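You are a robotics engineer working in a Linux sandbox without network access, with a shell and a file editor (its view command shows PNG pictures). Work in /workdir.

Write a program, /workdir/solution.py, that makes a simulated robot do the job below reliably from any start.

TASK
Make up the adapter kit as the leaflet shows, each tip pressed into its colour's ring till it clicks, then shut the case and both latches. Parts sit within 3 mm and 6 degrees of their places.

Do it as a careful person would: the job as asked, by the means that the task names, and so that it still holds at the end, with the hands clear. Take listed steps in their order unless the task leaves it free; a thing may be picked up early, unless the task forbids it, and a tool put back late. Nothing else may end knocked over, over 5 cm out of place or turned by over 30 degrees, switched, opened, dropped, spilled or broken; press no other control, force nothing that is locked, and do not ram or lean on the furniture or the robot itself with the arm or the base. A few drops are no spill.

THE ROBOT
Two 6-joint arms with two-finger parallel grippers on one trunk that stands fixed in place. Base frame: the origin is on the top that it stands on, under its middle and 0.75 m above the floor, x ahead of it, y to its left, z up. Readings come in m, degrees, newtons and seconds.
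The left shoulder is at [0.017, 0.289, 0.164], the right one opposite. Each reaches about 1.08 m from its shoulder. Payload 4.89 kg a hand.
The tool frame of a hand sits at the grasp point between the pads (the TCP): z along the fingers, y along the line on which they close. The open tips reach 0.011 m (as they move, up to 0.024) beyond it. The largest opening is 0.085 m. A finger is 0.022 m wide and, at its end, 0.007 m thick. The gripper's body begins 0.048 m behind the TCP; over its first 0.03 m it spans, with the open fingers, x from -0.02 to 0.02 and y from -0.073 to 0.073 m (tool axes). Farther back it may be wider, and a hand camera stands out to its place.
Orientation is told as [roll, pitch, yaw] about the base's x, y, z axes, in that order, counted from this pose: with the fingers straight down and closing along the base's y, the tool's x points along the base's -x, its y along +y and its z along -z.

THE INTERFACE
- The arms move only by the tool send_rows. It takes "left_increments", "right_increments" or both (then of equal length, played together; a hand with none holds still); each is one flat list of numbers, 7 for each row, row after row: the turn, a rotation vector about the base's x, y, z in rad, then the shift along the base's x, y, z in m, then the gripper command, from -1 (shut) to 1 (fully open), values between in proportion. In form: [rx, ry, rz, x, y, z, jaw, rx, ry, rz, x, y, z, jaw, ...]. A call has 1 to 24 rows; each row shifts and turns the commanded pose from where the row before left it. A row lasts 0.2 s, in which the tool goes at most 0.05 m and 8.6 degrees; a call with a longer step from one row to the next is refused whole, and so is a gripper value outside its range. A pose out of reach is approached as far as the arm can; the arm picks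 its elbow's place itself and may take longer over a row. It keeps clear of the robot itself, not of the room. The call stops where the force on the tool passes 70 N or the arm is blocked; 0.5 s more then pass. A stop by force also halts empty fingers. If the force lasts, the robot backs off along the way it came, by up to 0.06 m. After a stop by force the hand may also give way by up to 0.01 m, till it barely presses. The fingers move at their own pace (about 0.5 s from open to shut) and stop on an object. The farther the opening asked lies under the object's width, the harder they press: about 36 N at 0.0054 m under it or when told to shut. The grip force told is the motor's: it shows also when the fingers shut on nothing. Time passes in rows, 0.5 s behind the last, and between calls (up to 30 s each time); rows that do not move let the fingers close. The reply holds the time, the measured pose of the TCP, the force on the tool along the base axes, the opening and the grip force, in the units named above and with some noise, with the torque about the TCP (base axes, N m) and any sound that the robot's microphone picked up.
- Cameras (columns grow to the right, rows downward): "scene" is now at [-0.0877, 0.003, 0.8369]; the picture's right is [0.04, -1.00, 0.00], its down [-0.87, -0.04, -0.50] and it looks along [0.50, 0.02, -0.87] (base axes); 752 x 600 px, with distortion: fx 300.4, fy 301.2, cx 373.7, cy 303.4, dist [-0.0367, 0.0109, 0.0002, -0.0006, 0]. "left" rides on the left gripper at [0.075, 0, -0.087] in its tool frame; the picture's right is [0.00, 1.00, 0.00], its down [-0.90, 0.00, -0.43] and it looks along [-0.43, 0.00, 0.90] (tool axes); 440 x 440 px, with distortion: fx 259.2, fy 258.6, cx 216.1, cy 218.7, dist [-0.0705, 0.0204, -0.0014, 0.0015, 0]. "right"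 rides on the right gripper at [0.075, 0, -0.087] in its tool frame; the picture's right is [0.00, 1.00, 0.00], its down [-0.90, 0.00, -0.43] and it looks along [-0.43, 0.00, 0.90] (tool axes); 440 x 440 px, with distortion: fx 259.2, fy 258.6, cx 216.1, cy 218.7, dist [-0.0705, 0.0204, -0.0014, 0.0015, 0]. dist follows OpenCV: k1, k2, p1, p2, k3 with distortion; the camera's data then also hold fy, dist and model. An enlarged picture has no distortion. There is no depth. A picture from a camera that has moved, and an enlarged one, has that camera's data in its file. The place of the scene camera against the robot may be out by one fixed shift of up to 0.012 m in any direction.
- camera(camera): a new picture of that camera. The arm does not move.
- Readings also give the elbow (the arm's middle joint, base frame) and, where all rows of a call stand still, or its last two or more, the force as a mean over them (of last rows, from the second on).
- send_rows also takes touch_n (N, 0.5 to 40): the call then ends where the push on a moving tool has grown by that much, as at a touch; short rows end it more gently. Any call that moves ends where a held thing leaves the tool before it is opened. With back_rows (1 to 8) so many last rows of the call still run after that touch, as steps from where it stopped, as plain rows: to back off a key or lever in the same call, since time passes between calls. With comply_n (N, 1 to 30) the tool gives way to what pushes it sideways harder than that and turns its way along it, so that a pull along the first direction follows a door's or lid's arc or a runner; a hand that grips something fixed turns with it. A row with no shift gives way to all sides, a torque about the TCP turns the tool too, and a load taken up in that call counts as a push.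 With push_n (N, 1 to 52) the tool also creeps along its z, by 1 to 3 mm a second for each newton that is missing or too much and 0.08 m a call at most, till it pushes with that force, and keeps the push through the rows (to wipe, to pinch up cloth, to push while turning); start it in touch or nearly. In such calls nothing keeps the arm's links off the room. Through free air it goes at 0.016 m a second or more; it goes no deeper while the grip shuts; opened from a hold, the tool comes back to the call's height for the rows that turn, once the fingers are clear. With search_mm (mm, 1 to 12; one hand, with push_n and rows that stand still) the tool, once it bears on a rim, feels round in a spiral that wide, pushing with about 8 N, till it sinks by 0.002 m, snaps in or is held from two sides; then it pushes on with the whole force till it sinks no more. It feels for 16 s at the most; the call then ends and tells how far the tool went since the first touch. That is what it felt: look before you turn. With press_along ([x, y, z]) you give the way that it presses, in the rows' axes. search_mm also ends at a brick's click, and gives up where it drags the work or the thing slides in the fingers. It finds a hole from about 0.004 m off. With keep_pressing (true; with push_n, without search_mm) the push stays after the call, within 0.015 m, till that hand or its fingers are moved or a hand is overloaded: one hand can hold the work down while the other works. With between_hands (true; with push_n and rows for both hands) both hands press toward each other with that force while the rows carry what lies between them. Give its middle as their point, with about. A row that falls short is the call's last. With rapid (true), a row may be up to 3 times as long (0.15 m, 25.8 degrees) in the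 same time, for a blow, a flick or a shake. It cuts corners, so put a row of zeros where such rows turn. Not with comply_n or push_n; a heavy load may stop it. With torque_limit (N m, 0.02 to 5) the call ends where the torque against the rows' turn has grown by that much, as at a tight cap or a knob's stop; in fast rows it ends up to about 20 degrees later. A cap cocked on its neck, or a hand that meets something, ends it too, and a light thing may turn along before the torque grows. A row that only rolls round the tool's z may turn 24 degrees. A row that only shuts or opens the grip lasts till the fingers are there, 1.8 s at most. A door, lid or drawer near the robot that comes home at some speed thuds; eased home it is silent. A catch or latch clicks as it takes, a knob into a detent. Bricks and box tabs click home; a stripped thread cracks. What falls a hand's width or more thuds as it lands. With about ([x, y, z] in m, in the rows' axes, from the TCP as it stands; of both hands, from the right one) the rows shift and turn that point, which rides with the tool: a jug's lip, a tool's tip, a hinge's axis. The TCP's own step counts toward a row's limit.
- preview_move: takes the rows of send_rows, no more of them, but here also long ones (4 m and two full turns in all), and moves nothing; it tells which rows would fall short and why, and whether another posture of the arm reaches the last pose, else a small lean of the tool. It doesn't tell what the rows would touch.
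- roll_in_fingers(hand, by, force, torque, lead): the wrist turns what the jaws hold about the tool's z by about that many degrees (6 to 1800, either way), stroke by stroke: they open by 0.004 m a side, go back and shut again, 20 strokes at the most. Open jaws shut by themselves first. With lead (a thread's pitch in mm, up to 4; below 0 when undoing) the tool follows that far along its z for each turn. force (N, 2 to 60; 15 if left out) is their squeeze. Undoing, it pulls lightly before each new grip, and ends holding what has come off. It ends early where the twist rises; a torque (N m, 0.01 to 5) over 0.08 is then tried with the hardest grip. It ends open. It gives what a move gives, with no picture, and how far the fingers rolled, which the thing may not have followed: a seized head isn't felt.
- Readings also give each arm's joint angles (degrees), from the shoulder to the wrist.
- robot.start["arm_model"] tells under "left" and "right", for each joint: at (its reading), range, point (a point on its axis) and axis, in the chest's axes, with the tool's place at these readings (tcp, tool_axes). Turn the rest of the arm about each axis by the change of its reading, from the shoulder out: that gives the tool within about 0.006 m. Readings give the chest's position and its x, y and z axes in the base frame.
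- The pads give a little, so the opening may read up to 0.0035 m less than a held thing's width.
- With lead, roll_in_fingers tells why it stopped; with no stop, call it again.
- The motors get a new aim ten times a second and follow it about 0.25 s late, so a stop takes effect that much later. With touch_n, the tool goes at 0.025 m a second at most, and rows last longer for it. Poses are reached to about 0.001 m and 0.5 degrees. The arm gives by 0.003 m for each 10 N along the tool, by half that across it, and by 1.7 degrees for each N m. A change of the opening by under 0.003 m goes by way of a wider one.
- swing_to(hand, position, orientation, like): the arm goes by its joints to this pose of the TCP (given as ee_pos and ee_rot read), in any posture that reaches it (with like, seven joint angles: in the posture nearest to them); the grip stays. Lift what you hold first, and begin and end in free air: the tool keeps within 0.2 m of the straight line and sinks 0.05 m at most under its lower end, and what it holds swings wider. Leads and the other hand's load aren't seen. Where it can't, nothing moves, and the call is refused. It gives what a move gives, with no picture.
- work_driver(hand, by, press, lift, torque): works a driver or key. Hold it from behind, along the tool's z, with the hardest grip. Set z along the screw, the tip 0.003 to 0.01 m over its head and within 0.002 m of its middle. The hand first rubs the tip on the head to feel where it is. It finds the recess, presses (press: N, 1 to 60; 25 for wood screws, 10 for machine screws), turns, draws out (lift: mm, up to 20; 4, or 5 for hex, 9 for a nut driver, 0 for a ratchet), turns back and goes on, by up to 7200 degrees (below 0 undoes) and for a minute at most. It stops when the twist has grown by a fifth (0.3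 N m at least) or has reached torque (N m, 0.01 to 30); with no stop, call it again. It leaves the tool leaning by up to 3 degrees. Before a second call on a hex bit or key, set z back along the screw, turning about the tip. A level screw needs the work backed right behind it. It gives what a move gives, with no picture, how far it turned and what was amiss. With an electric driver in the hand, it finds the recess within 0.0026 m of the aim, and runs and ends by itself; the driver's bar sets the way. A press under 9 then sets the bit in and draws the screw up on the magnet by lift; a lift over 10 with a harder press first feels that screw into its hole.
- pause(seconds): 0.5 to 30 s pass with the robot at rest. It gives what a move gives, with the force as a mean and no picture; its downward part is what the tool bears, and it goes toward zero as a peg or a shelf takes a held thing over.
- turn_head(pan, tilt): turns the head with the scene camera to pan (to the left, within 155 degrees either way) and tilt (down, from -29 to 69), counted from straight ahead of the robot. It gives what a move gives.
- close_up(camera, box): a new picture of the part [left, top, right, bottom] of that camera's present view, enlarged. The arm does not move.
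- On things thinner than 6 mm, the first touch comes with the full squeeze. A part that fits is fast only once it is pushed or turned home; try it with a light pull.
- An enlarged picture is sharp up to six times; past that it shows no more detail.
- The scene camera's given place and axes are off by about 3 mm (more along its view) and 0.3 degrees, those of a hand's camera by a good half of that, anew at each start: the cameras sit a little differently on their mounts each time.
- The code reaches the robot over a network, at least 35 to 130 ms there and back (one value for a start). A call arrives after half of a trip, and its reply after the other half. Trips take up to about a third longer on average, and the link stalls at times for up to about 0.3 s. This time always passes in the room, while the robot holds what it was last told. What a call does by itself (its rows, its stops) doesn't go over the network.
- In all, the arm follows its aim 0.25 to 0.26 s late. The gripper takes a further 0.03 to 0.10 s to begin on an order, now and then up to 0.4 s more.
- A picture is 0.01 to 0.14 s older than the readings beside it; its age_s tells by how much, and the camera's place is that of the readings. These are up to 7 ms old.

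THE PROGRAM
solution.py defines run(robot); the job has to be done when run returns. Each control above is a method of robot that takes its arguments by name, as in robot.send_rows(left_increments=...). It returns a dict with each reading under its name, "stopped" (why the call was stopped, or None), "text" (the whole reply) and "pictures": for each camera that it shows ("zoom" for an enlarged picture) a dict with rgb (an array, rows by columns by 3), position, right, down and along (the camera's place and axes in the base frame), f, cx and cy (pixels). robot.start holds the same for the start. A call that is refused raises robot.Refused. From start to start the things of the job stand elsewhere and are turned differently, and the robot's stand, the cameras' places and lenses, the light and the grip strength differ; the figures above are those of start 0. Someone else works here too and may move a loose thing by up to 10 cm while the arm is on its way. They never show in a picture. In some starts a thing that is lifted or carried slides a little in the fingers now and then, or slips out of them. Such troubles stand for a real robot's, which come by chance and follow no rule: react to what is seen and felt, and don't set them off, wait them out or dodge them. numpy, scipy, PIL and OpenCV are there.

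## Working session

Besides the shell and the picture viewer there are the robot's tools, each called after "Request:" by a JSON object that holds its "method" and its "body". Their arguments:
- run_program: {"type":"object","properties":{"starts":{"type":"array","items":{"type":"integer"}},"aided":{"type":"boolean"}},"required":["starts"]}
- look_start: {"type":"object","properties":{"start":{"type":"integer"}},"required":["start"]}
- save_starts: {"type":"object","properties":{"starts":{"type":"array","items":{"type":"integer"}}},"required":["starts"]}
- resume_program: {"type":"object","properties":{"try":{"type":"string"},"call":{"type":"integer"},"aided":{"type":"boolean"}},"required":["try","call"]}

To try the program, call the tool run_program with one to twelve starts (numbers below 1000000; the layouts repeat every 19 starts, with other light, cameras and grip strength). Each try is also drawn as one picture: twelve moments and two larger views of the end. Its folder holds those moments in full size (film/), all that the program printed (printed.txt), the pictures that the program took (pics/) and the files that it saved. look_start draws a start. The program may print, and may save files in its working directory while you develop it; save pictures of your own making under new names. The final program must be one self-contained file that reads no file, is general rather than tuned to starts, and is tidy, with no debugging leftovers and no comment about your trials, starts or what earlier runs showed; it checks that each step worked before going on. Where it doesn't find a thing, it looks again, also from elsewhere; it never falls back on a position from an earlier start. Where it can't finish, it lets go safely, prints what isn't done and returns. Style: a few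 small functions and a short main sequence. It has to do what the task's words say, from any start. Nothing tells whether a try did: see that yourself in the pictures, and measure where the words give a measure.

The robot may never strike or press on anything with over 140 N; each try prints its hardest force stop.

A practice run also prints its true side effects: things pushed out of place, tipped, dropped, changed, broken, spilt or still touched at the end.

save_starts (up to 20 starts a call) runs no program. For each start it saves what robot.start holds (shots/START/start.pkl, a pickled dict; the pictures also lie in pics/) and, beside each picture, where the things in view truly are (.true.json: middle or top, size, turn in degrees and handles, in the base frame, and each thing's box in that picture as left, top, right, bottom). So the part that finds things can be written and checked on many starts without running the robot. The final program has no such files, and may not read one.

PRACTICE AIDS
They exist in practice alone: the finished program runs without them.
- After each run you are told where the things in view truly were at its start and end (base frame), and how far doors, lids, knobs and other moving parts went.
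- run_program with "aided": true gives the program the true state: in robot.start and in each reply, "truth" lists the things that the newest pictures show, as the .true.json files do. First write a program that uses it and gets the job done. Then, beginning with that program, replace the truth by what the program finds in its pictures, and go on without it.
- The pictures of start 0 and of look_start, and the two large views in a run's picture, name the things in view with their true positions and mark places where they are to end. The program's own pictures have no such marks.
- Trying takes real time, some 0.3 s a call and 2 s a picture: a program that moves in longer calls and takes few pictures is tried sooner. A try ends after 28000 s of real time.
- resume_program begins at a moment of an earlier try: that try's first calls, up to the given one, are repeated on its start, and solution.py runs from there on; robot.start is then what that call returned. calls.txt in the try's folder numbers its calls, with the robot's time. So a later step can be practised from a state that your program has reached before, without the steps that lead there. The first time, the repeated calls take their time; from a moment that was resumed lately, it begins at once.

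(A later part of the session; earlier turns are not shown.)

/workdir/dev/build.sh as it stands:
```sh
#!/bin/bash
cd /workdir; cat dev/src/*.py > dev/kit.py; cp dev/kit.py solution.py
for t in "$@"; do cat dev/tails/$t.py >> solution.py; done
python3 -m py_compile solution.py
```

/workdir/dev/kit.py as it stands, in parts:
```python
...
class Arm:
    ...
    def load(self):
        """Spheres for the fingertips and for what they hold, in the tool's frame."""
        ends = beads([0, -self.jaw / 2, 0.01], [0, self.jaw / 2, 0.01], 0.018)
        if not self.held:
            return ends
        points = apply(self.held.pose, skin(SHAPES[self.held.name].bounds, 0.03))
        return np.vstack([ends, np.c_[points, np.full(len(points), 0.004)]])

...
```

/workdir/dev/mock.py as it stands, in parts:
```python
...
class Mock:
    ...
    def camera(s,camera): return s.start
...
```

```bash
cd /workdir/dev; cat src/60_plan.py; cat src/20_kit.py
```

```text
# ---------------------------------------------------------------- choosing how to hold a part

Grip = collections.namedtuple("Grip", "cost tool width askew")  # the tool's pose in the part's frame
Way = collections.namedtuple("Way", "cost part opening joints")  # the part's pose, turned to suit the grip
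Plan = collections.namedtuple("Plan", "cost arm grip pick put")
Held = collections.namedtuple("Held", "name pose width source")  # the part's pose in the tool's frame
NO_PLAN = Plan(np.inf, None, None, None, None)
TAKING, LEAVING = (0.007, 0.004, 0.0025), (0.004, 0.002)  # how far each open finger may stand off the part
PITCHES = (0, 10, 20, 30, 45, 60, 75, 90, 105, 125, 145)


def askew(name, grip, pivot, axis, angle):
    """The grip turned about a point so that the pads no longer lie flat on the part, which may then follow them."""
    tool = shift(*pivot) @ twist(np.r_[0, 0, 0, axis * np.radians(angle)]) @ shift(*-pivot) @ grip.tool
    x, y, z = apply(inverse(tool), surface(name)).T
    between = np.flatnonzero((abs(x) < 10.5 * MM) & (z < fingertip(grip.width) - 2.3 * MM))
    contacts = between[np.argsort(y[between])][[0, -1]] if len(between) else [0, 0]
    if np.ptp(apply(inverse(grip.tool), surface(name)[contacts])[:, 1]) > grip.width - 1.2 * MM:  # both on its flanks
        width = np.ptp(y[contacts]).round(3)
        tool = tool @ shift(0, y[contacts].mean(), fingertip(grip.width) - fingertip(width))
        yield Grip(grip.cost + 5 + abs(angle) / 5, tool, width, True)


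@functools.lru_cache(None)
def surface(name):
    """Points all over a part's body, or all over a tip."""
    pieces = SHAPES[name].pieces[:2 if name in TIPS else 1]
    edges = [piece[ConvexHull(piece).simplices[:, ends]] for piece in pieces for ends in ([0, 1], [1, 2])]
    lines = [np.linspace(a, b, int(np.linalg.norm(b - a) / 0.002) + 2) for a, b in np.vstack(edges)]
    return np.unique(np.vstack(lines).round(3), axis=0)


@functools.lru_cache(None)
def grips(name):
    """The ways to hold a part. The smaller and the more off its middle the pads' contact is, the more it costs."""
    shape, found = SHAPES[name], []
    for side in [np.eye(4), turn("x", 90) if name in TIPS else turn("z", 90)]:
        points = apply(inverse(side), shape.points if name in TIPS else shape.pieces[0]) / MM
        near, far = points[:, 1].min(), points[:, 1].max()
        if np.ptp(apply(inverse(side), shape.points)[:, 1]) > 0.06:
            continue
        faces = [points[abs(points[:, 1] - y) < 0.25][:, ::2] for y in (near, far)]
        low, high = np.max([f.min(0) for f in faces], axis=0), np.min([f.max(0) for f in faces], axis=0)
        face = np.stack(np.meshgrid(*[np.linspace(a, b, int(b - a) + 2) for a, b in zip(low, high)]), -1).reshape(-1, 2)
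        reaches = (np.ptp(points[:, 0]) / 2 - 1.6, -5, 2.5 if name in TIPS else 1, 7, 11, 17)
        depths = FOAM + 1.8 - seat(name)[2, 3] / MM + np.arange(-10.5, 15, 3.5)
        signs, width, lengthwise = (-1, 1), round(far - near, 1) * MM, side[2, 2] < 0.5
        if name in TIPS:
            depths, signs = ((-4.4,), signs) if lengthwise else (depths, (1,))
        for pitch, sign, reach, depth in itertools.product(PITCHES, signs, reaches, depths):
            along, across = np.array([[sign * np.sin(np.radians(pitch)), -np.cos(np.radians(pitch))],
                                      [sign * np.cos(np.radians(pitch)), np.sin(np.radians(pitch))]])
            end = np.array([(low[0] + high[0]) / 2 + sign * (reach - 11 * abs(across[0])), depth + 11 * across[1]])
            bites = np.min([11 - abs((face - end) @ across), (end - face) @ along, 37 - (end - face) @ along], axis=0)
            if bites.max() > 2.4:
                touched = face[bites > 0]
                spread, (lever, level) = np.sqrt(touched.var(0).sum()), touched.mean(0)
                cost = (4 / bites.max()) ** 2 + (4 / spread) ** 2 + (lever / (spread + 3)) ** 2
                tool = side @ shift(end[0] * MM, (near + far) / 2 * MM, end[1] * MM) @ turn("y", -sign * pitch)
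                grip = Grip(cost, tool @ shift(z=fingertip(width)) @ DOWN, width, False)
                pivot = apply(side, np.array([lever, (near + far) / 2, level]) * MM)
                if name not in TIPS:
                    turns = [(grip.tool[:3, 0], angle) for angle in (10, 20) if pitch <= 45]
                elif lengthwise:
                    turns = [(grip.tool[:3, 2], angle) for angle in (12, 25, 40) if pitch <= 30]
                else:
                    turns = [(np.eye(3)[0], angle) for angle in (12, 25, 40) if pitch > 30 and reach < 5]
                found += [grip] + [other for axis, angle in turns for s in (-1, 1)
                                   for other in askew(name, grip, pivot, axis, s * angle)]
    return [grip._replace(tool=grip.tool @ turn("z", flip)) for grip in found if grip.cost < 25 for flip in (0, 180)]


@functools.lru_cache(None)
def gripper_skin(opening):
    fingers = finger_boxes(opening)
    return np.vstack([skin(fingers[:2] + fingers[3:5], 4 * MM), skin(fingers[2::3], 7 * MM),
                      skin(palm_boxes(opening), 13 * MM)])


@functools.lru_cache(None)
def pad_ends(opening):
    return np.array([[x, s * (opening / 2 + y), fingertip(opening), 1]
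                     for x in (-0.011, 0.011) for y in (0, 0.0075) for s in (-1, 1)])


def tightness(world, tool, opening, boxes):
    """A cost that grows as the gripper comes near to things; infinite if it would touch one."""
    points = apply(tool, gripper_skin(opening))
    gaps = np.r_[separations(points, boxes + [BOTTOM]).min(1), world.from_clutter(points).min() - 2 * MM]
    return np.sum((2.2 * MM / gaps) ** 2) if gaps.min() > 0.8 * MM else np.inf


class Access:
    """The ways in which the hands can have their grips on a part at some pose."""

    def __init__(self, world, name, pose, margins):
        self.world, self.name, self.margins, self.boxes = world, name, margins, world.boxes(without=name)
        self.near = [b for b, d in zip(self.boxes, separations(pose[None, :3, 3], self.boxes)) if d < 0.19]
        if name in TIPS:
            pose = shift(*pose[:3, 3]) @ turn("z", np.degrees(np.arctan2(pose[1, 2], pose[0, 2]))) @ turn(
                "y", angle_between(pose[:3, 2], [0, 0, 1])) if pose[2, 2] < 0.9999 else pose
        self.poses = np.array([pose @ T for T in spins(name)])
        tools = np.float32(self.poses[None, :, :3]) @ np.float32([grip.tool for grip in grips(name)])[:, None]
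        tilts = np.degrees(np.arccos(-tools[..., 2, 2].clip(-1, 1)))
        cants = np.degrees(np.arcsin(abs(tools[..., 2, 1]).clip(0, 1)))
        possible = (tilts < 73) & (cants < 63) & [[margins is TAKING or not grip.askew] for grip in grips(name)]
        ends = np.float32([pad_ends(grip.width) for grip in grips(name)])[np.nonzero(possible)[0]]
        ends = (ends @ tools[possible].transpose(0, 2, 1)).reshape(-1, 3)
        possible[possible] = distances(ends, self.near + [BOTTOM]).reshape(-1, 8).min(1) > 0.8 * MM
        self.leaning = np.where(possible, (tilts / 55) ** 2 + (cants / 40) ** 2, np.inf)
        for tool in world.failures:
            if gap(tool, pose)[0] < 0.05:
                self.leaning += 10 * (abs((tools[..., 1:3] * tool[:3, 1:3]).sum(2)).min(2) > 0.97)
        self.rooms, self.ways = {}, {}

    def fingers(self, tool, width, part):
        """The cost of the room for the gripper, and the best opening."""
        if tightness(self.world, tool, width, self.near) == np.inf:
            return np.inf, None
        boxes = self.near + SHAPES[self.name].boxes(part)[:1]
        openings = [width + 2 * margin for margin in self.margins]
        cost, opening = min((tightness(self.world, tool, opening, boxes), opening) for opening in openings)
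        clear = cost < np.inf and all(tightness(self.world, above(tool, height), opening, self.near) < np.inf
                                      for height in (0.012, 0.03, HOVER))
        return (cost if clear else np.inf), opening

    def way(self, k, arm):
        """The cheapest way for this arm to have grip number k on the part."""
        if (k, arm) in self.ways:
            return self.ways[k, arm]
        grip, other, options, choice = grips(self.name)[k], arm.other(parked=True), [], Way(np.inf, None, None, None)
        for spin in np.flatnonzero(self.leaning[k] < np.inf):
            tool = self.poses[spin] @ grip.tool
            low, high = arm_joints(arm.side, tool), arm_joints(arm.side, above(tool))
            if low is not None and high is not None:
                options.append((self.leaning[k, spin] + effort(high, PARKED) / 250, spin, tool, low, high))
        for cost, spin, tool, low, high in sorted(options):
            slack = min(arm.slack(q, other, self.boxes) for q in (low, high)) if cost + 0.8 < choice.cost else 0
            if slack > 0:
                if (k, spin) not in self.rooms:
                    self.rooms[k, spin] = self.fingers(tool, grip.width, self.poses[spin])
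                room, opening = self.rooms[k, spin]
                if cost + room + ramp(slack, 0.02, 0) < choice.cost:
                    choice = Way(cost + room + ramp(slack, 0.02, 0), self.poses[spin], opening, high)
        self.ways[k, arm] = choice
        return choice


def transfer(source, goal, limit=30):
    """The cheapest plan to take the part from one access to the other."""
    options, choice = grips(source.name), NO_PLAN._replace(cost=limit)
    bounds = np.array([grip.cost for grip in options]) + source.leaning.min(1) + goal.leaning.min(1)
    for k, arm in itertools.product(np.argsort(bounds), source.world.arms):
        if bounds[k] + 3 > choice.cost:
            break
        pick = source.way(k, arm)
        if options[k].cost + pick.cost + 1 < choice.cost:
            cost = options[k].cost + pick.cost + goal.way(k, arm).cost
            if cost < choice.cost:
                choice = Plan(cost, arm, options[k], pick, goal.way(k, arm))
    return choice if choice.arm else NO_PLAN


def lying(world, name):
    """Whether this is a tip that does not stand on its pin."""
    return name in TIPS and bool(world.parts[name][2, 2] < 0.9)


def stages(world, name):
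    """Places on the board to set a part down on and take it anew: for each, its attitude and the poses there."""
    board, pose = world.stands[0], world.parts[name]
    others = [b for other, at in world.parts.items() if other != name for b in SHAPES[other].boxes(at)]
    places = apply(board, np.array([[x, y, 16] for x in (-60, -20, 20, 60) for y in (-47.5, 17, 57)]) * MM)
    room = distances(places, others + sum(case_boxes(world.case, world.lid), []))
    rating = np.minimum(room, world.from_clutter(places)).clip(None, 0.08)
    places = places[np.argsort(0.1 * np.linalg.norm(places - [0.3, -0.1, 0], axis=1) - rating)[:3]]
    attitudes = [turn("y", 90)] * lying(world, name) + [np.eye(4)]
    if name not in (*TIPS, "car plug") and pose[2, 2] < 0.7:
        sides = [turn(axis, angle) for axis in ("xy" if name in HEADS else "x") for angle in (-90, 90)]
        attitudes.append(max(sides, key=lambda side: side[2, :3] @ pose[2, :3]))
    for halfway, attitude in enumerate(attitudes):
        rest = shift(z=-apply(attitude, SHAPES[name].points)[:, 2].min()) @ attitude
        for place in places:
            yield halfway, [shift(*place) @ turn("z", yaw) @ rest for yaw in range(0, 360, 45)]


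def choose(world, name, aside=False):
    """The plan for a part's next move, and whether that leads to its seat."""
    source = Access(world, name, world.parts[name], TAKING)
    goal = Access(world, name, world.case @ seat(name), LEAVING)
    direct, staged = NO_PLAN if aside else transfer(source, goal, 40), NO_PLAN
    for halfway, poses in stages(world, name):
        for pose in poses:
            if min(direct.cost, staged.cost) > 13:
                stage = Access(world, name, pose, LEAVING if halfway and name in TIPS else TAKING)
                plan = transfer(source, stage, min(staged.cost - 3, 45))
                rest = min(transfer(stage, goal, 15).cost, 25 if halfway else 45) if plan.arm else np.inf
                staged = plan._replace(cost=plan.cost + rest) if plan.cost + rest < staged.cost else staged
        if min(direct.cost, staged.cost) < 30:
            break
    return (direct, True) if direct.cost < staged.cost + 3 else (staged, False)


def blocks(world, name, names):
    """Whether one of these parts could be got at if that part were gone."""
    pose = world.parts.pop(name)
    free = any(choose(world, other)[0].arm for other in names)
    world.parts[name] = pose
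    return free


def next_move(world, names):
    """Choose a move toward packing one of these parts: its own, a daring one, or that of a part in its way."""
    boxes, packed = [b for name in names for b in SHAPES[name].boxes(world.parts[name])], world.packed
    neighbours = [name for name, pose in world.parts.items()
                  if name not in names and not (name in packed and name in TIPS)
                  and distances(apply(pose, surface(name)), boxes).min() < 0.03]
    first = any(lying(world, name) for name in names)  # lying tips need the room that the others would take up
    options = [(penalty + 4 * rank + 12 * (first and not lying(world, name)), name, daring)
               for rank, name in enumerate(names) for penalty, daring in ((0, 0), (12, 0.012), (20, 0.022))]
    options += [(70 if name in packed else 26, name, 0) for name in neighbours]
    choice = np.inf, None, 0, NO_PLAN, False
    for penalty, name, world.daring in sorted(options):
        if penalty + 8 < choice[0] and (name not in packed or blocks(world, name, names)):
            plan, seats = choose(world, name, aside=name in neighbours)
            choice = min(choice, (penalty + plan.cost, name, world.daring, plan, seats), key=lambda option: option[0])
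    _, name, world.daring, plan, seats = choice
    return name, plan, seats


# ---------------------------------------------------------------- the kit's shapes, in mm

def prism(corners, bottom, top):
    return np.array([[x, y, z] for x, y in corners for z in (bottom, top)], float)


def circle(radius, x=0.0, y=0.0, count=24):
    angles = np.linspace(0, 2 * np.pi, count, endpoint=False)
    return np.c_[x + radius * np.cos(angles), y + radius * np.sin(angles)]


def rectangle(length, width, x=0.0, y=0.0, angle=0.0, corner=0.0):
    centres = np.array([[1, 1], [-1, 1], [-1, -1], [1, -1]]) * (np.array([length, width]) / 2 - corner)
    arcs = [circle(corner, *centre)[6 * k:6 * k + 7] for k, centre in enumerate(centres)]
    return (np.vstack(arcs) if corner else centres) @ turn("z", angle)[:2, :2].T + [x, y]


def rounded(length, width, height, corner):
    layers = [(corner * (1 - np.cos(a)), height / 2 - corner * (1 - np.sin(a))) for a in np.radians([0, 30, 60, 89])]
    return np.vstack([prism(rectangle(length - 2 * inset, width - 2 * inset, corner=corner - inset), -z, z)
                      for inset, z in layers])


class Shape:
    """A thing made of convex pieces, whose outlines show in a picture. The first piece is its body."""

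    def __init__(self, *pieces):
        self.pieces = [np.float64(piece) * MM for piece in pieces]
        self.points = np.vstack(self.pieces)
        self.solids = [ConvexHull(piece).equations for piece in self.pieces if np.ptp(piece, axis=0).min() > 0]
        self.bounds = [box(*zip(piece.min(0), piece.max(0))) for piece in pieces]

    def boxes(self, pose):
        return [(pose @ frame, half) for frame, half in self.bounds]

    def hides(self, eye, points):
        """Which of these points on it are behind one of its own pieces."""
        out = np.zeros(len(points), bool)
        for faces in self.solids:
            start = faces[:, :3] @ eye + faces[:, 3] + 0.25 * MM
            way = (points - eye) @ faces[:, :3].T + 1e-12
            cut = -start / way
            enter, leave = np.where(way < 0, cut, 0).max(1), np.where(way > 0, cut, 1).min(1)
            out |= enter < np.minimum(leave, 1)
        return out


def mains_head(*pins):
    return Shape(rounded(38, 34, 20.4, 2.8), *pins)


def barrel_tip(pin):
    body = np.vstack([prism(circle(5.95), -11.5, 10.6), prism(circle(5.3), 11.5, 11.5)])
    shape = Shape(body, prism(circle(pin / 2), -21.5, -11.5), prism(circle(5.9), -4.3, -4.3))
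    shape.bounds[::2] = [box((-5.7, 5.7), (-2.7, 2.7), (-11.5, 11.5), turn("z", angle)) for angle in (0, 60)]
    shape.bounds.append(box((-5.7, 5.7), (-2.7, 2.7), (-11.5, 11.5), turn("z", 120)))
    return shape


FOAM, LID_TOP, WIDE_OPEN = 19.3, 63.5, 108
LATCHES = {"first latch": -80, "second latch": 80}
TIPS = dict(white=3.0, yellow=3.5, orange=4.0, red=4.5, pink=4.8, purple=5.0, blue=5.5, teal=6.0, green=6.3, black=6.5)
RINGS = {colour: 26 * k - 117.0 for k, colour in enumerate(TIPS)}
POCKETS = {"brick": (-68, 116.5), "lead": (69.3, 116.5), "car plug": (99.2, 51.7),
           "EU": (-110.6, 51.8), "UK": (-60.8, 51.8), "US": (-11.1, 51.8), "AU": (38.3, 51.8)}
SHAPES = {
    "brick": Shape(rounded(110, 46, 30.3, 4), prism(rectangle(107.6, 43.6, corner=2.8), 14.1, 14.1)),
    "lead": Shape(np.vstack([prism(rectangle(99.5 - 2 * inset, 33.3 - 2 * inset, corner=16.6 - inset), -z, z)
                             for inset, z in ((0, 9), (0.9, 11.1), (3, 12))]),
                  prism(rectangle(9.5, 32.6), -10.8, 11.8)),
    "car plug": Shape(rounded(38.4, 22.7, 23, 2.3) - [14.9, 0, 0],
                      np.vstack([prism(circle(10), 4, 23.5), prism(circle(6), 29, 29)])[:, ::-1],
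                      prism(circle(2.3), 29, 33.7)[:, ::-1]),
    "EU": mains_head(prism([(17.1, 0), (12.2, 6.7), (-12.2, 6.7), (-17.1, 0), (-12.2, -6.7), (12.2, -6.7)], 10, 20),
                     *[prism(circle(2, x, 0, 8), 20, 38.2) for x in (-9.5, 9.5)]),
    "UK": mains_head(prism(rectangle(3.8, 7.8, 0, 10.6), 10, 31.8),
                     *[prism(rectangle(6.2, 3.8, x, -11.5), 10, 27.7) for x in (-11, 11)]),
    "US": mains_head(*[prism(rectangle(1.3, 6.2, x, 0), 10, 25.9) for x in (-6.4, 6.4)]),
    "AU": mains_head(*[prism(rectangle(1.4, 6.2, 6.9 * s, 0, 30 * s), 10, 26.7) for s in (-1, 1)]),
    **{colour: barrel_tip(pin) for colour, pin in TIPS.items()}}
HEADS = ("EU", "UK", "US", "AU")
HEAD_BODY = mains_head()
RING_ROW = Shape(*[prism(circle(10.25, x, count=48), FOAM, FOAM) for x in RINGS.values()])
SHUT_CASE = Shape(prism(rectangle(286, 194.5, 0, 65.7), 0, LID_TOP))
LID = Shape(prism(rectangle(286, 194.5, 0, -100.8), 0, LID_TOP - 22))  # about its hinge
HOLES = list(itertools.product((-80, -40, 0, 40, 80), (-75, -20)))
BOARD = Shape(prism(rectangle(230, 210), 0, 16), *[prism(circle(4, x, y), 16, 16) for x, y in HOLES])
TRAY = Shape(prism(rectangle(220, 170, corner=12), 12, 12))
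PAINT = {"white": (1.53, 1.5, 1.5), "yellow": (1.6, 1.32, 0.29), "orange": (1.67, 0.77, 0.26),  # the foam is 1
         "red": (1.42, 0.28, 0.29), "pink": (1.73, 1.03, 1.32), "purple": (0.83, 0.4, 1.2), "blue": (0.1, 0.53, 1.42),
         "teal": (0.03, 1.35, 1.45), "green": (0.03, 1.0, 0.42), "black": (0.27, 0.27, 0.28),
         "wood": (1.26, 0.8, 0.24), "shade": (0.95, 0.52, 0.14), "board": (1.07, 0.84, 0.6), "case": (0.25, 0.42, 0.6)}


LEAFLET = (("lead", "brick"), ("UK", "EU"), ("US", "AU"), ("car plug",),
           ("pink", "red", "orange", "yellow", "white"), ("black", "green", "teal", "blue", "purple"))
ORDER = sum(LEAFLET, ())
TYPICAL = {"brick": 0.7, "lead": 0.52, "car plug": 0.62, "head": 0.77, "tip": 0.6}  # the score of a true fit


def kind(name):
    return "tip" if name in TIPS else "head" if name in HEADS else name


def seat(name):
    """Where a part belongs, in the frame of the case."""
    if name in TIPS:
        return shift(RINGS[name] * MM, 0, 30.3 * MM)
    return shift(*np.array(POCKETS[name]) * MM, 8.2 * MM - SHAPES[name].points[:, 2].min())


def lid_pose(case, angle):
    return case @ shift(0, 0.1665, 0.022) @ turn("x", -angle)


def around(name, pose, margin=0.013):
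    """Points that frame a part in a picture."""
    return ball(pose[:3, 3], np.linalg.norm(SHAPES[name].points, axis=1).max() + margin)


def spins(name):
    """The turns that leave a part as it was."""
    if name == "car plug":
        return [turn("x", angle) for angle in range(0, 360, 90)]
    return [turn("z", angle) for angle in range(0, 360, 15 if name in TIPS else 360 if name in ("UK", "AU") else 180)]


def misfit(name, A, B):
    """Distance and angle between two poses of a part, as far as they can be told apart."""
    if name in TIPS:
        return gap(A, B)[0], angle_between(A[:3, 2], B[:3, 2])
    return min((gap(A @ T, B) for T in spins(name)), key=lambda g: g[1])


def alike(name, A, B, distance, angle):
    return np.less(misfit(name, A, B), (distance * MM, angle)).all()
```

```bash
cd /workdir; cat runs/040_start214/pics/369_zoom.json; echo; python3 - <<'E'
import json,glob
for f in sorted(glob.glob('runs/040_start214/pics/*.json')):
    d=json.load(open(f)); n=int(f.split('/')[-1][:3])
    if 270<=n<=432: print(n, d.get('camera'), d.get('time'), [round(x,3) for x in d['position']], [round(x,2) for x in d['along']] if 'along' in d else d.keys())
E
cat dev/sheet2.py; cat dev/overviews.py
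```

```text
{"position": [-0.0941, 0.0083, 0.8316], "right": [0.1243, -0.9923, 0.0], "down": [-0.8957, -0.1122, -0.4303], "along": [0.427, 0.0535, -0.9027], "f": 1456.4, "cx": -392.7, "cy": 49.4, "age_s": 0.02}
273 None None [-0.094, 0.008, 0.832] [0.43, 0.05, -0.9]
274 None None [-0.094, 0.008, 0.832] [0.43, 0.05, -0.9]
275 None None [-0.094, 0.008, 0.832] [0.43, 0.05, -0.9]
276 None None [-0.094, 0.008, 0.832] [0.43, 0.05, -0.9]
277 None None [-0.094, 0.008, 0.832] [0.43, 0.05, -0.9]
278 None None [-0.094, 0.008, 0.832] [0.43, 0.05, -0.9]
280 None None [0.289, 0.084, 0.222] [0.08, -0.04, -1.0]
282 None None [0.296, -0.04, 0.184] [0.0, 0.65, -0.76]
284 None None [0.291, 0.004, 0.215] [-0.0, 0.43, -0.9]
286 None None [0.392, 0.101, 0.202] [-0.54, -0.08, -0.84]
290 None None [0.231, 0.123, 0.194] [0.34, -0.26, -0.9]
296 None None [0.234, 0.13, 0.195] [0.32, -0.29, -0.9]
298 None None [0.225, 0.104, 0.238] [0.38, -0.22, -0.9]
300 None None [0.374, 0.141, 0.219] [-0.34, -0.43, -0.84]
307 None None [0.225, 0.116, 0.223] [0.37, -0.22, -0.9]
309 None None [0.361, 0.154, 0.211] [-0.33, -0.44, -0.84]
313 None None [0.232, 0.035, 0.2] [0.34, 0.25, -0.91]
319 None None [0.196, 0.051, 0.193] [0.43, 0.07, -0.9]
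324 None None [0.196, 0.052, 0.189] [0.43, 0.07, -0.9]
326 None None [0.146, -0.173, 0.196] [0.25, 0.11, -0.96]
333 None None [0.243, 0.143, 0.205] [0.11, -0.24, -0.97]
338 None None [0.243, 0.144, 0.207] [0.11, -0.24, -0.96]
341 None None [0.3, -0.178, 0.174] [-0.58, -0.06, -0.82]
348 None None [0.246, 0.2, 0.181] [0.09, -0.58, -0.81]
353 None None [0.246, 0.198, 0.181] [0.09, -0.57, -0.82]
356 None None [0.389, -0.197, 0.185] [0.41, 0.12, -0.9]
362 None None [0.276, 0.061, 0.189] [-0.1, 0.5, -0.86]
364 None None [0.272, -0.021, 0.234] [0.0, 0.41, -0.91]
367 None None [0.167, 0.085, 0.22] [0.53, -0.09, -0.84]
369 None None [-0.094, 0.008, 0.832] [0.43, 0.05, -0.9]
370 None None [-0.094, 0.008, 0.832] [0.43, 0.05, -0.9]
371 None None [-0.094, 0.008, 0.832] [0.43, 0.05, -0.9]
372 None None [-0.094, 0.008, 0.832] [0.43, 0.05, -0.9]
373 None None [-0.094, 0.008, 0.832] [0.43, 0.05, -0.9]
374 None None [-0.094, 0.008, 0.832] [0.43, 0.05, -0.9]
376 None None [0.225, 0.22, 0.233] [-0.25, 0.13, -0.96]
378 None None [0.066, 0.189, 0.216] [0.43, 0.34, -0.84]
380 None None [-0.094, 0.008, 0.832] [0.43, 0.05, -0.9]
381 None None [-0.094, 0.008, 0.832] [0.43, 0.05, -0.9]
382 None None [-0.094, 0.008, 0.832] [0.43, 0.05, -0.9]
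383 None None [-0.094, 0.008, 0.832] [0.43, 0.05, -0.9]
384 None None [-0.094, 0.008, 0.832] [0.43, 0.05, -0.9]
385 None None [-0.094, 0.008, 0.832] [0.43, 0.05, -0.9]
392 None None [0.39, -0.217, 0.207] [0.37, 0.21, -0.9]
395 None None [0.394, -0.075, 0.18] [0.33, -0.56, -0.76]
399 None None [0.181, -0.076, 0.187] [0.19, -0.18, -0.96]
410 None None [0.218, -0.192, 0.223] [0.37, -0.22, -0.9]
412 None None [0.352, -0.154, 0.209] [-0.34, -0.43, -0.84]
415 None None [0.38, -0.162, 0.177] [0.41, -0.11, -0.9]
426 None None [0.349, -0.166, 0.223] [0.21, -0.37, -0.9]
428 None None [0.347, -0.296, 0.224] [0.21, 0.37, -0.9]
432 None None [0.314, -0.242, 0.189] [0.42, 0.06, -0.9]
import sys
from common import *
run=sys.argv[1]; idx=[int(a) for a in sys.argv[4:]]; cols=int(sys.argv[2]); k=float(sys.argv[3])
ims=[]
for i in idx:
    f=glob.glob(f'/workdir/runs/{run}/pics/{i:03d}_*.png')
    if f: im=cv2.resize(u8(cv2.imread(f[0])[:,:,::-1],1.3),None,fx=k,fy=k,interpolation=cv2.INTER_AREA); cv2.putText(im,str(i),(3,16),0,0.6,(255,0,0),2); ims.append(im)
if os.path.exists('/workdir/out/o.png'): os.remove('/workdir/out/o.png')
save('o.png',tile(ims,cols))
"""Load the overviews of a run from its pics."""
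import sys; sys.path.insert(0,'/workdir/dev')
from kit import *
import json,glob,os
def pic(f):
    d=json.load(open(f.replace('.png','.json'))); d['rgb']=cv2.imread(f)[:,:,::-1]; return d
class Cam:
    def __init__(s,files):
        s.files=list(files); p=pic(s.files[0]); s.whole=View(p['rgb'],camera_pose(p),p['f'],(0,0))
    def shoot(s,*a):
        p=pic(s.files.pop(0)); return View(p['rgb'],camera_pose(p),p['f'],(p['cx']-.5,p['cy']-.5))
def overviews(run):
    fs=[f for f in sorted(glob.glob(f'{run}/pics/*_zoom.png')) if json.load(open(f.replace('.png','.json')))['position'][2]>0.7]
    k=0
    while k+6<=len(fs):
        ids=[int(os.path.basename(f)[:3]) for f in fs[k:k+6]]
        if ids[-1]-ids[0]==5: yield ids[0],overview(Cam(fs[k:k+6])); k+=6
        else: k+=1
```

```bash
cd /workdir/dev; python3 sheet2.py 040_start214 4 0.7 324 326 333 338 341 348 353 356 362 364 367 376 378 392 395 399; python3 -c "
from PIL import Image; print(Image.open('/workdir/out/o.png').size)"
```

```text
(1232, 1232)
```

View /workdir/out/o.png

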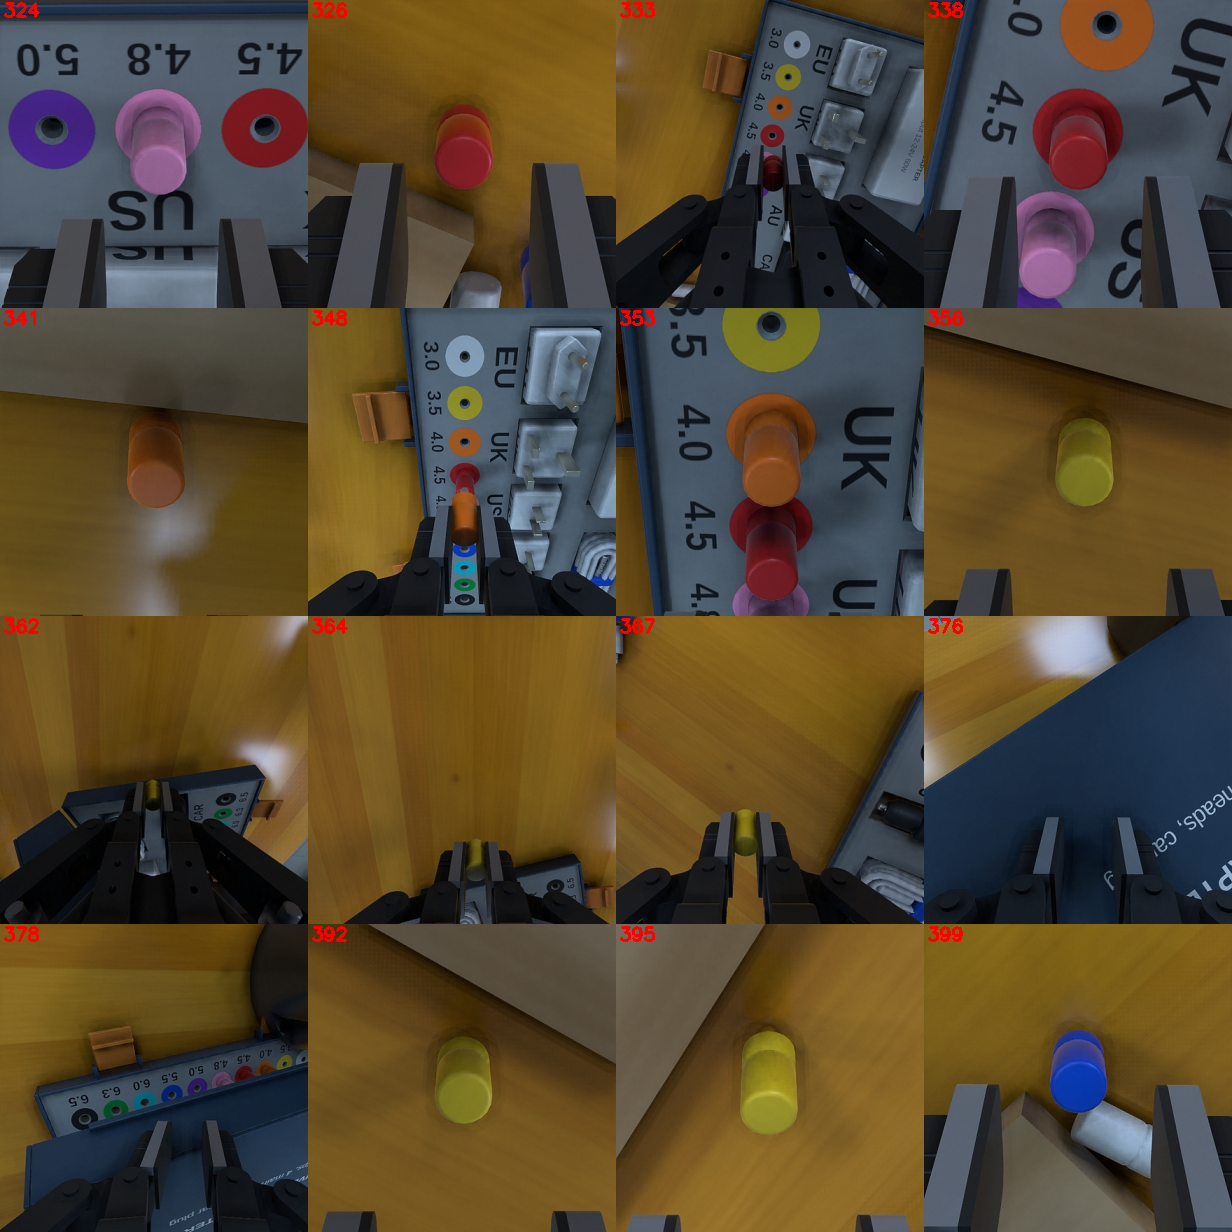

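```bash
cd /workdir/dev; cp -r src src_0050; cp ../solution.py solution_run040.py; cmp ../solution.py ../runs/040_start214/solution.py && echo same; cat src/10_geometry.py
```

```text
same
"""Pack the universal adapter kit in the leaflet's order, shut the case and latch it.

Lengths are in metres, angles in degrees, poses are 4 x 4 matrices in the base frame.
"""
import collections
import functools
import heapq
import itertools

import cv2
import numpy as np
from numpy.lib.stride_tricks import sliding_window_view
from scipy import ndimage
from scipy.optimize import least_squares
from scipy.spatial import ConvexHull
from scipy.spatial.transform import Rotation

MM = 0.001
DOWN = np.diag([-1.0, 1.0, -1.0, 1.0])  # the tool with its fingers straight down


class Trouble(Exception):
    """A step did not work out."""


# ---------------------------------------------------------------- geometry

def shift(x=0.0, y=0.0, z=0.0):
    T = np.eye(4)
    T[:3, 3] = x, y, z
    return T


def turn(axis, angle):
    i, j = {"x": (1, 2), "y": (2, 0), "z": (0, 1)}[axis]
    c, s = np.cos(np.radians(angle)), np.sin(np.radians(angle))
    T = np.eye(4)
    T[i, i], T[i, j], T[j, i], T[j, j] = c, -s, s, c
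    return T


def twist(v):
    """The pose given by a shift and a rotation vector."""
    T = shift(*v[:3])
    T[:3, :3] = Rotation.from_rotvec(v[3:]).as_matrix()
    return T


def inverse(T):
    return np.linalg.inv(T)


def apply(T, points):
    return np.asarray(points) @ T[:3, :3].T + T[:3, 3]


def change(A, B):
    """Shift and rotation vector, in base axes, that lead from pose A to pose B."""
    return np.r_[B[:3, 3] - A[:3, 3], Rotation.from_matrix(B[:3, :3] @ A[:3, :3].T).as_rotvec()]


def changed(T, v):
    out = twist(v)
    out[:3, :3] = out[:3, :3] @ T[:3, :3]
    out[:3, 3] += T[:3, 3]
    return out


def gap(A, B):
    """Distance and angle between two poses."""
    v = change(A, B)
    return np.linalg.norm(v[:3]), np.degrees(np.linalg.norm(v[3:]))


def angle_between(a, b):
    return np.degrees(np.arctan2(np.linalg.norm(np.cross(a, b)), np.dot(a, b)))


def heading(T):
    return np.degrees(np.arctan2(T[1, 0], T[0, 0]))


def box(x, y, z, frame=np.eye(4)):
    """A box, as (pose, half sizes), from its ranges in mm along the axes of a frame."""
    ranges = np.array([x, y, z]) * MM
    return frame @ shift(*ranges.mean(1)), np.abs(ranges[:, 1] - ranges[:, 0]) / 2


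BOTTOM = box((-999, 999), (-999, 999), (-99, 0))  # the table


def corners(boxes):
    return [apply(frame, half * list(itertools.product((-1, 1), repeat=3))) for frame, half in boxes]


def ball(centre, radius):
    ways = np.array([way for way in itertools.product((-1, 0, 1), repeat=3) if any(way)])
    return centre + radius * ways / np.linalg.norm(ways, axis=1, keepdims=True)


def local(points, boxes):
    """The points in the frame of each box, and the boxes' half sizes."""
    frames = np.array([b[0] for b in boxes])
    return (points[None] - frames[:, None, :3, 3]) @ frames[:, :3, :3], np.array([b[1] for b in boxes])[:, None]


def separations(points, boxes):
    """Distance of each point from each box; below zero inside it."""
    inside, half = local(points, boxes)
    x, y, z = np.moveaxis(np.abs(inside) - half, 2, 0)
    outside = np.sqrt(np.maximum(x, 0) ** 2 + np.maximum(y, 0) ** 2 + np.maximum(z, 0) ** 2)
    return outside + np.minimum(np.maximum(np.maximum(x, y), z), 0)


def distances(points, boxes):
    return np.concatenate([separations(points[k:k + 1000], boxes).min(0) for k in range(0, max(len(points), 1), 1000)])


def hidden(eye, points, boxes):
    """Which points have a box between them and the eye."""
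    if not boxes:
        return np.zeros(len(points), bool)
    ends, half = local(points, boxes)
    start, _ = local(eye[None], boxes)
    way = ends - start + 1e-12
    a, b = (-half - start) / way, (half - start) / way
    enter, leave = np.minimum(a, b).max(2), np.maximum(a, b).min(2)
    return ((enter < leave) & (enter < 0.997) & (leave > 0)).any(0)


def skin(boxes, pitch):
    """Points all over the faces of the boxes."""
    out = []
    for frame, half in boxes:
        axes = [np.linspace(-h, h, int(np.ceil(2 * h / pitch)) + 1) for h in half]
        grid = np.stack(np.meshgrid(*axes), -1).reshape(-1, 3)
        out.append(apply(frame, grid[(np.abs(grid) > half - 1e-9).any(1)]))
    return np.vstack(out)


# ---------------------------------------------------------------- the robot's shape

SIDES = ("left", "right")
MIRROR = np.diag([1.0, -1.0, 1.0, 1.0])  # the left arm is the mirror image of the right one
BASE = np.array([0.06, -0.42, 0.164])
UPPER, FORE, OFFSET, WRIST, TOOL = 0.425, 0.392, 0.134, 0.1, 0.242
LENS = np.array([0.075, 0.0, -0.087])  # the hand camera's place in the tool frame
JOINT_RANGE = np.array([[-168, 168], [-93, 110], [8, 157], [-64, 271], [15, 165], [-172, 172]])
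PARKED = np.array([20.0, -25.0, 65.0, 40.0, 90.0, 0.0])  # clear of the other arm and of the scene camera's view


def arm_frames(side, joints):
    """The tool's pose and the corners of the arm, from the shoulder outward."""
    pan, lift, bend, pitch, yaw, roll = joints
    T = shift(*BASE) @ turn("z", pan) @ turn("y", lift)
    corners = [BASE, apply(T, [0, 0.138, 0]), apply(T, [0, 0.138, UPPER])]
    for step in (shift(z=UPPER) @ turn("y", bend), shift(z=FORE), turn("y", -pitch) @ shift(y=OFFSET),
                 shift(x=WRIST) @ turn("x", 90 - yaw)):
        T = T @ step
        corners.append(T[:3, 3])
    T = T @ shift(z=-TOOL) @ DOWN @ turn("z", roll)
    return (T, np.array(corners)) if side == "right" else (MIRROR @ T @ MIRROR, apply(MIRROR, corners))


def arm_joints(side, T, slack=0):
    """The joint angles, elbow up, that put the tool at T; None if there are none."""
    T = T if side == "right" else MIRROR @ T @ MIRROR
    x, z = T[:3, 0], T[:3, 2]
    wrist = T[:3, 3] - TOOL * z - BASE
    if np.hypot(*wrist[:2]) < OFFSET * 1.05:
        return None
    pan = np.arctan2(wrist[1], wrist[0]) - np.arcsin(OFFSET / np.hypot(*wrist[:2]))
    ahead, left = np.array([np.cos(pan), np.sin(pan), 0]), np.array([-np.sin(pan), np.cos(pan), 0])
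    slope = np.arctan2(-z @ ahead, -z[2])
    link = np.cos(slope) * ahead - [0, 0, np.sin(slope)]
    out, up = (wrist - WRIST * link) @ ahead, (wrist - WRIST * link)[2]
    cosine = (out ** 2 + up ** 2 - UPPER ** 2 - FORE ** 2) / (2 * UPPER * FORE)
    if abs(cosine) > 1:
        return None
    bend = np.arccos(cosine)
    lift = np.arctan2(out, up) - np.arctan2(FORE * np.sin(bend), UPPER + FORE * cosine)
    roll = np.arctan2(x @ np.cross(link, z), -x @ link)
    joints = np.degrees([pan, lift, bend, lift + bend - slope, np.arccos(z @ left), roll])
    return joints if ((joints > JOINT_RANGE[:, 0] - slack) & (joints < JOINT_RANGE[:, 1] + slack)).all() else None


def fingertip(opening):
    """How far the fingertips reach beyond the TCP."""
    return np.sqrt(0.0575 ** 2 - (opening / 2 - 0.0057) ** 2) - 0.033


def finger_boxes(opening):
    h, end = opening / 2 / MM, fingertip(opening) / MM
    return [box((-wide, wide), (s * h, s * (h + thick)), (end - top, end - foot))
            for s in (-1, 1) for wide, thick, foot, top in ((11, 7.5, 0, 38), (7.5, 13.5, 6, 42), (14, 33, 41, 60))]


def palm_boxes(opening):
    h = opening / 2 / MM
    return [box((-19.5, 19.5), (-64 - h / 4, 64 + h / 4), (-95, -53)),
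            box((-18, 18), (-min(h + 44, 75), min(h + 44, 75)), (-53, fingertip(opening) / MM - 60)),
            box((-29, 29), (-36, 36), (-160, -67)), box((-38, 38), (-23, 23), (-160, -85)),
            box((-55, -38), (-19, 19), (-128, -83)),
            box((64, 98), (-19, 19), (-117, -78)), box((36, 70), (-8, 8), (-127, -100))]


def beads(a, b, radius):
    """Spheres (x, y, z, radius) that fill the link from a to b."""
    centres = np.linspace(a, b, int(np.linalg.norm(np.subtract(b, a)) / 0.04) + 2)
    return np.c_[centres, np.full(len(centres), radius)]


def arm_spheres(side, joints):
    """The tool's pose, and spheres for the upper arm, the forearm, the wrist and the gripper."""
    T, (base, shoulder, elbow, knee, wrist1, wrist2, wrist3) = arm_frames(side, joints)
    upper = [beads(base * [1, 1, 0], base * [1, 1, 0.2], 0.078), beads(base * [1, 1, 0.4], base, 0.062),
             beads(base, base + 1.08 * (shoulder - base), 0.062),
             beads(shoulder, elbow, 0.055), beads(elbow, knee, 0.06)]
    wrist = [beads(wrist1, wrist2 + 0.1 * (wrist2 - wrist1), 0.043), beads(wrist2, wrist3, 0.043),
             beads(apply(T, [0, 0, -0.255]), apply(T, [0, 0, -0.135]), 0.041)]
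    return T, np.vstack(upper), beads(knee, wrist1, 0.043), np.vstack(wrist), carried(T, GRIPPER)


def carried(T, spheres):
    return np.c_[apply(T, spheres[:, :3]), spheres[:, 3]]


def spacing(a, b):
    """The narrowest gap between two sets of spheres."""
    return (np.linalg.norm(a[:, None, :3] - b[None, :, :3], axis=2) - a[:, None, 3] - b[None, :, 3]).min()


GRIPPER = np.vstack([[0, 0, -0.11, 0.041], [-0.03, 0, -0.105, 0.018], [0, 0, 0, 0.012],
                     beads([0, -0.055, -0.07], [0, 0.055, -0.07], 0.022),
                     beads([0, -0.05, -0.025], [0, 0.05, -0.025], 0.022),
                     beads([0.04, 0, -0.115], [0.08, 0, -0.097], 0.025)])
TRUNK = np.vstack([beads([-0.05, 0, 0.04], [0.05, 0, 0.04], 0.05), beads([0, 0, 0.07], [-0.15, 0, 0.75], 0.028)])
PEDESTAL = [box((-48, 48), (-48, 48), (0, 30)), box((-100, 73), (-26, 26), (0, 108))]  # the trunk's foot
FEET = np.vstack([TRUNK[:4]] + [arm_spheres(side, PARKED)[1][:5] for side in SIDES])  # what stands on the table
```

```bash
cd /workdir; cat > solution.py <<'E'
def run(robot):
    print(robot.start["text"] if "text" in robot.start else robot.start.keys())
    r = robot.camera(camera="scene")
    r = robot.pause(seconds=0.5)
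    print(r["text"])
E
```

```text
(no output)
```

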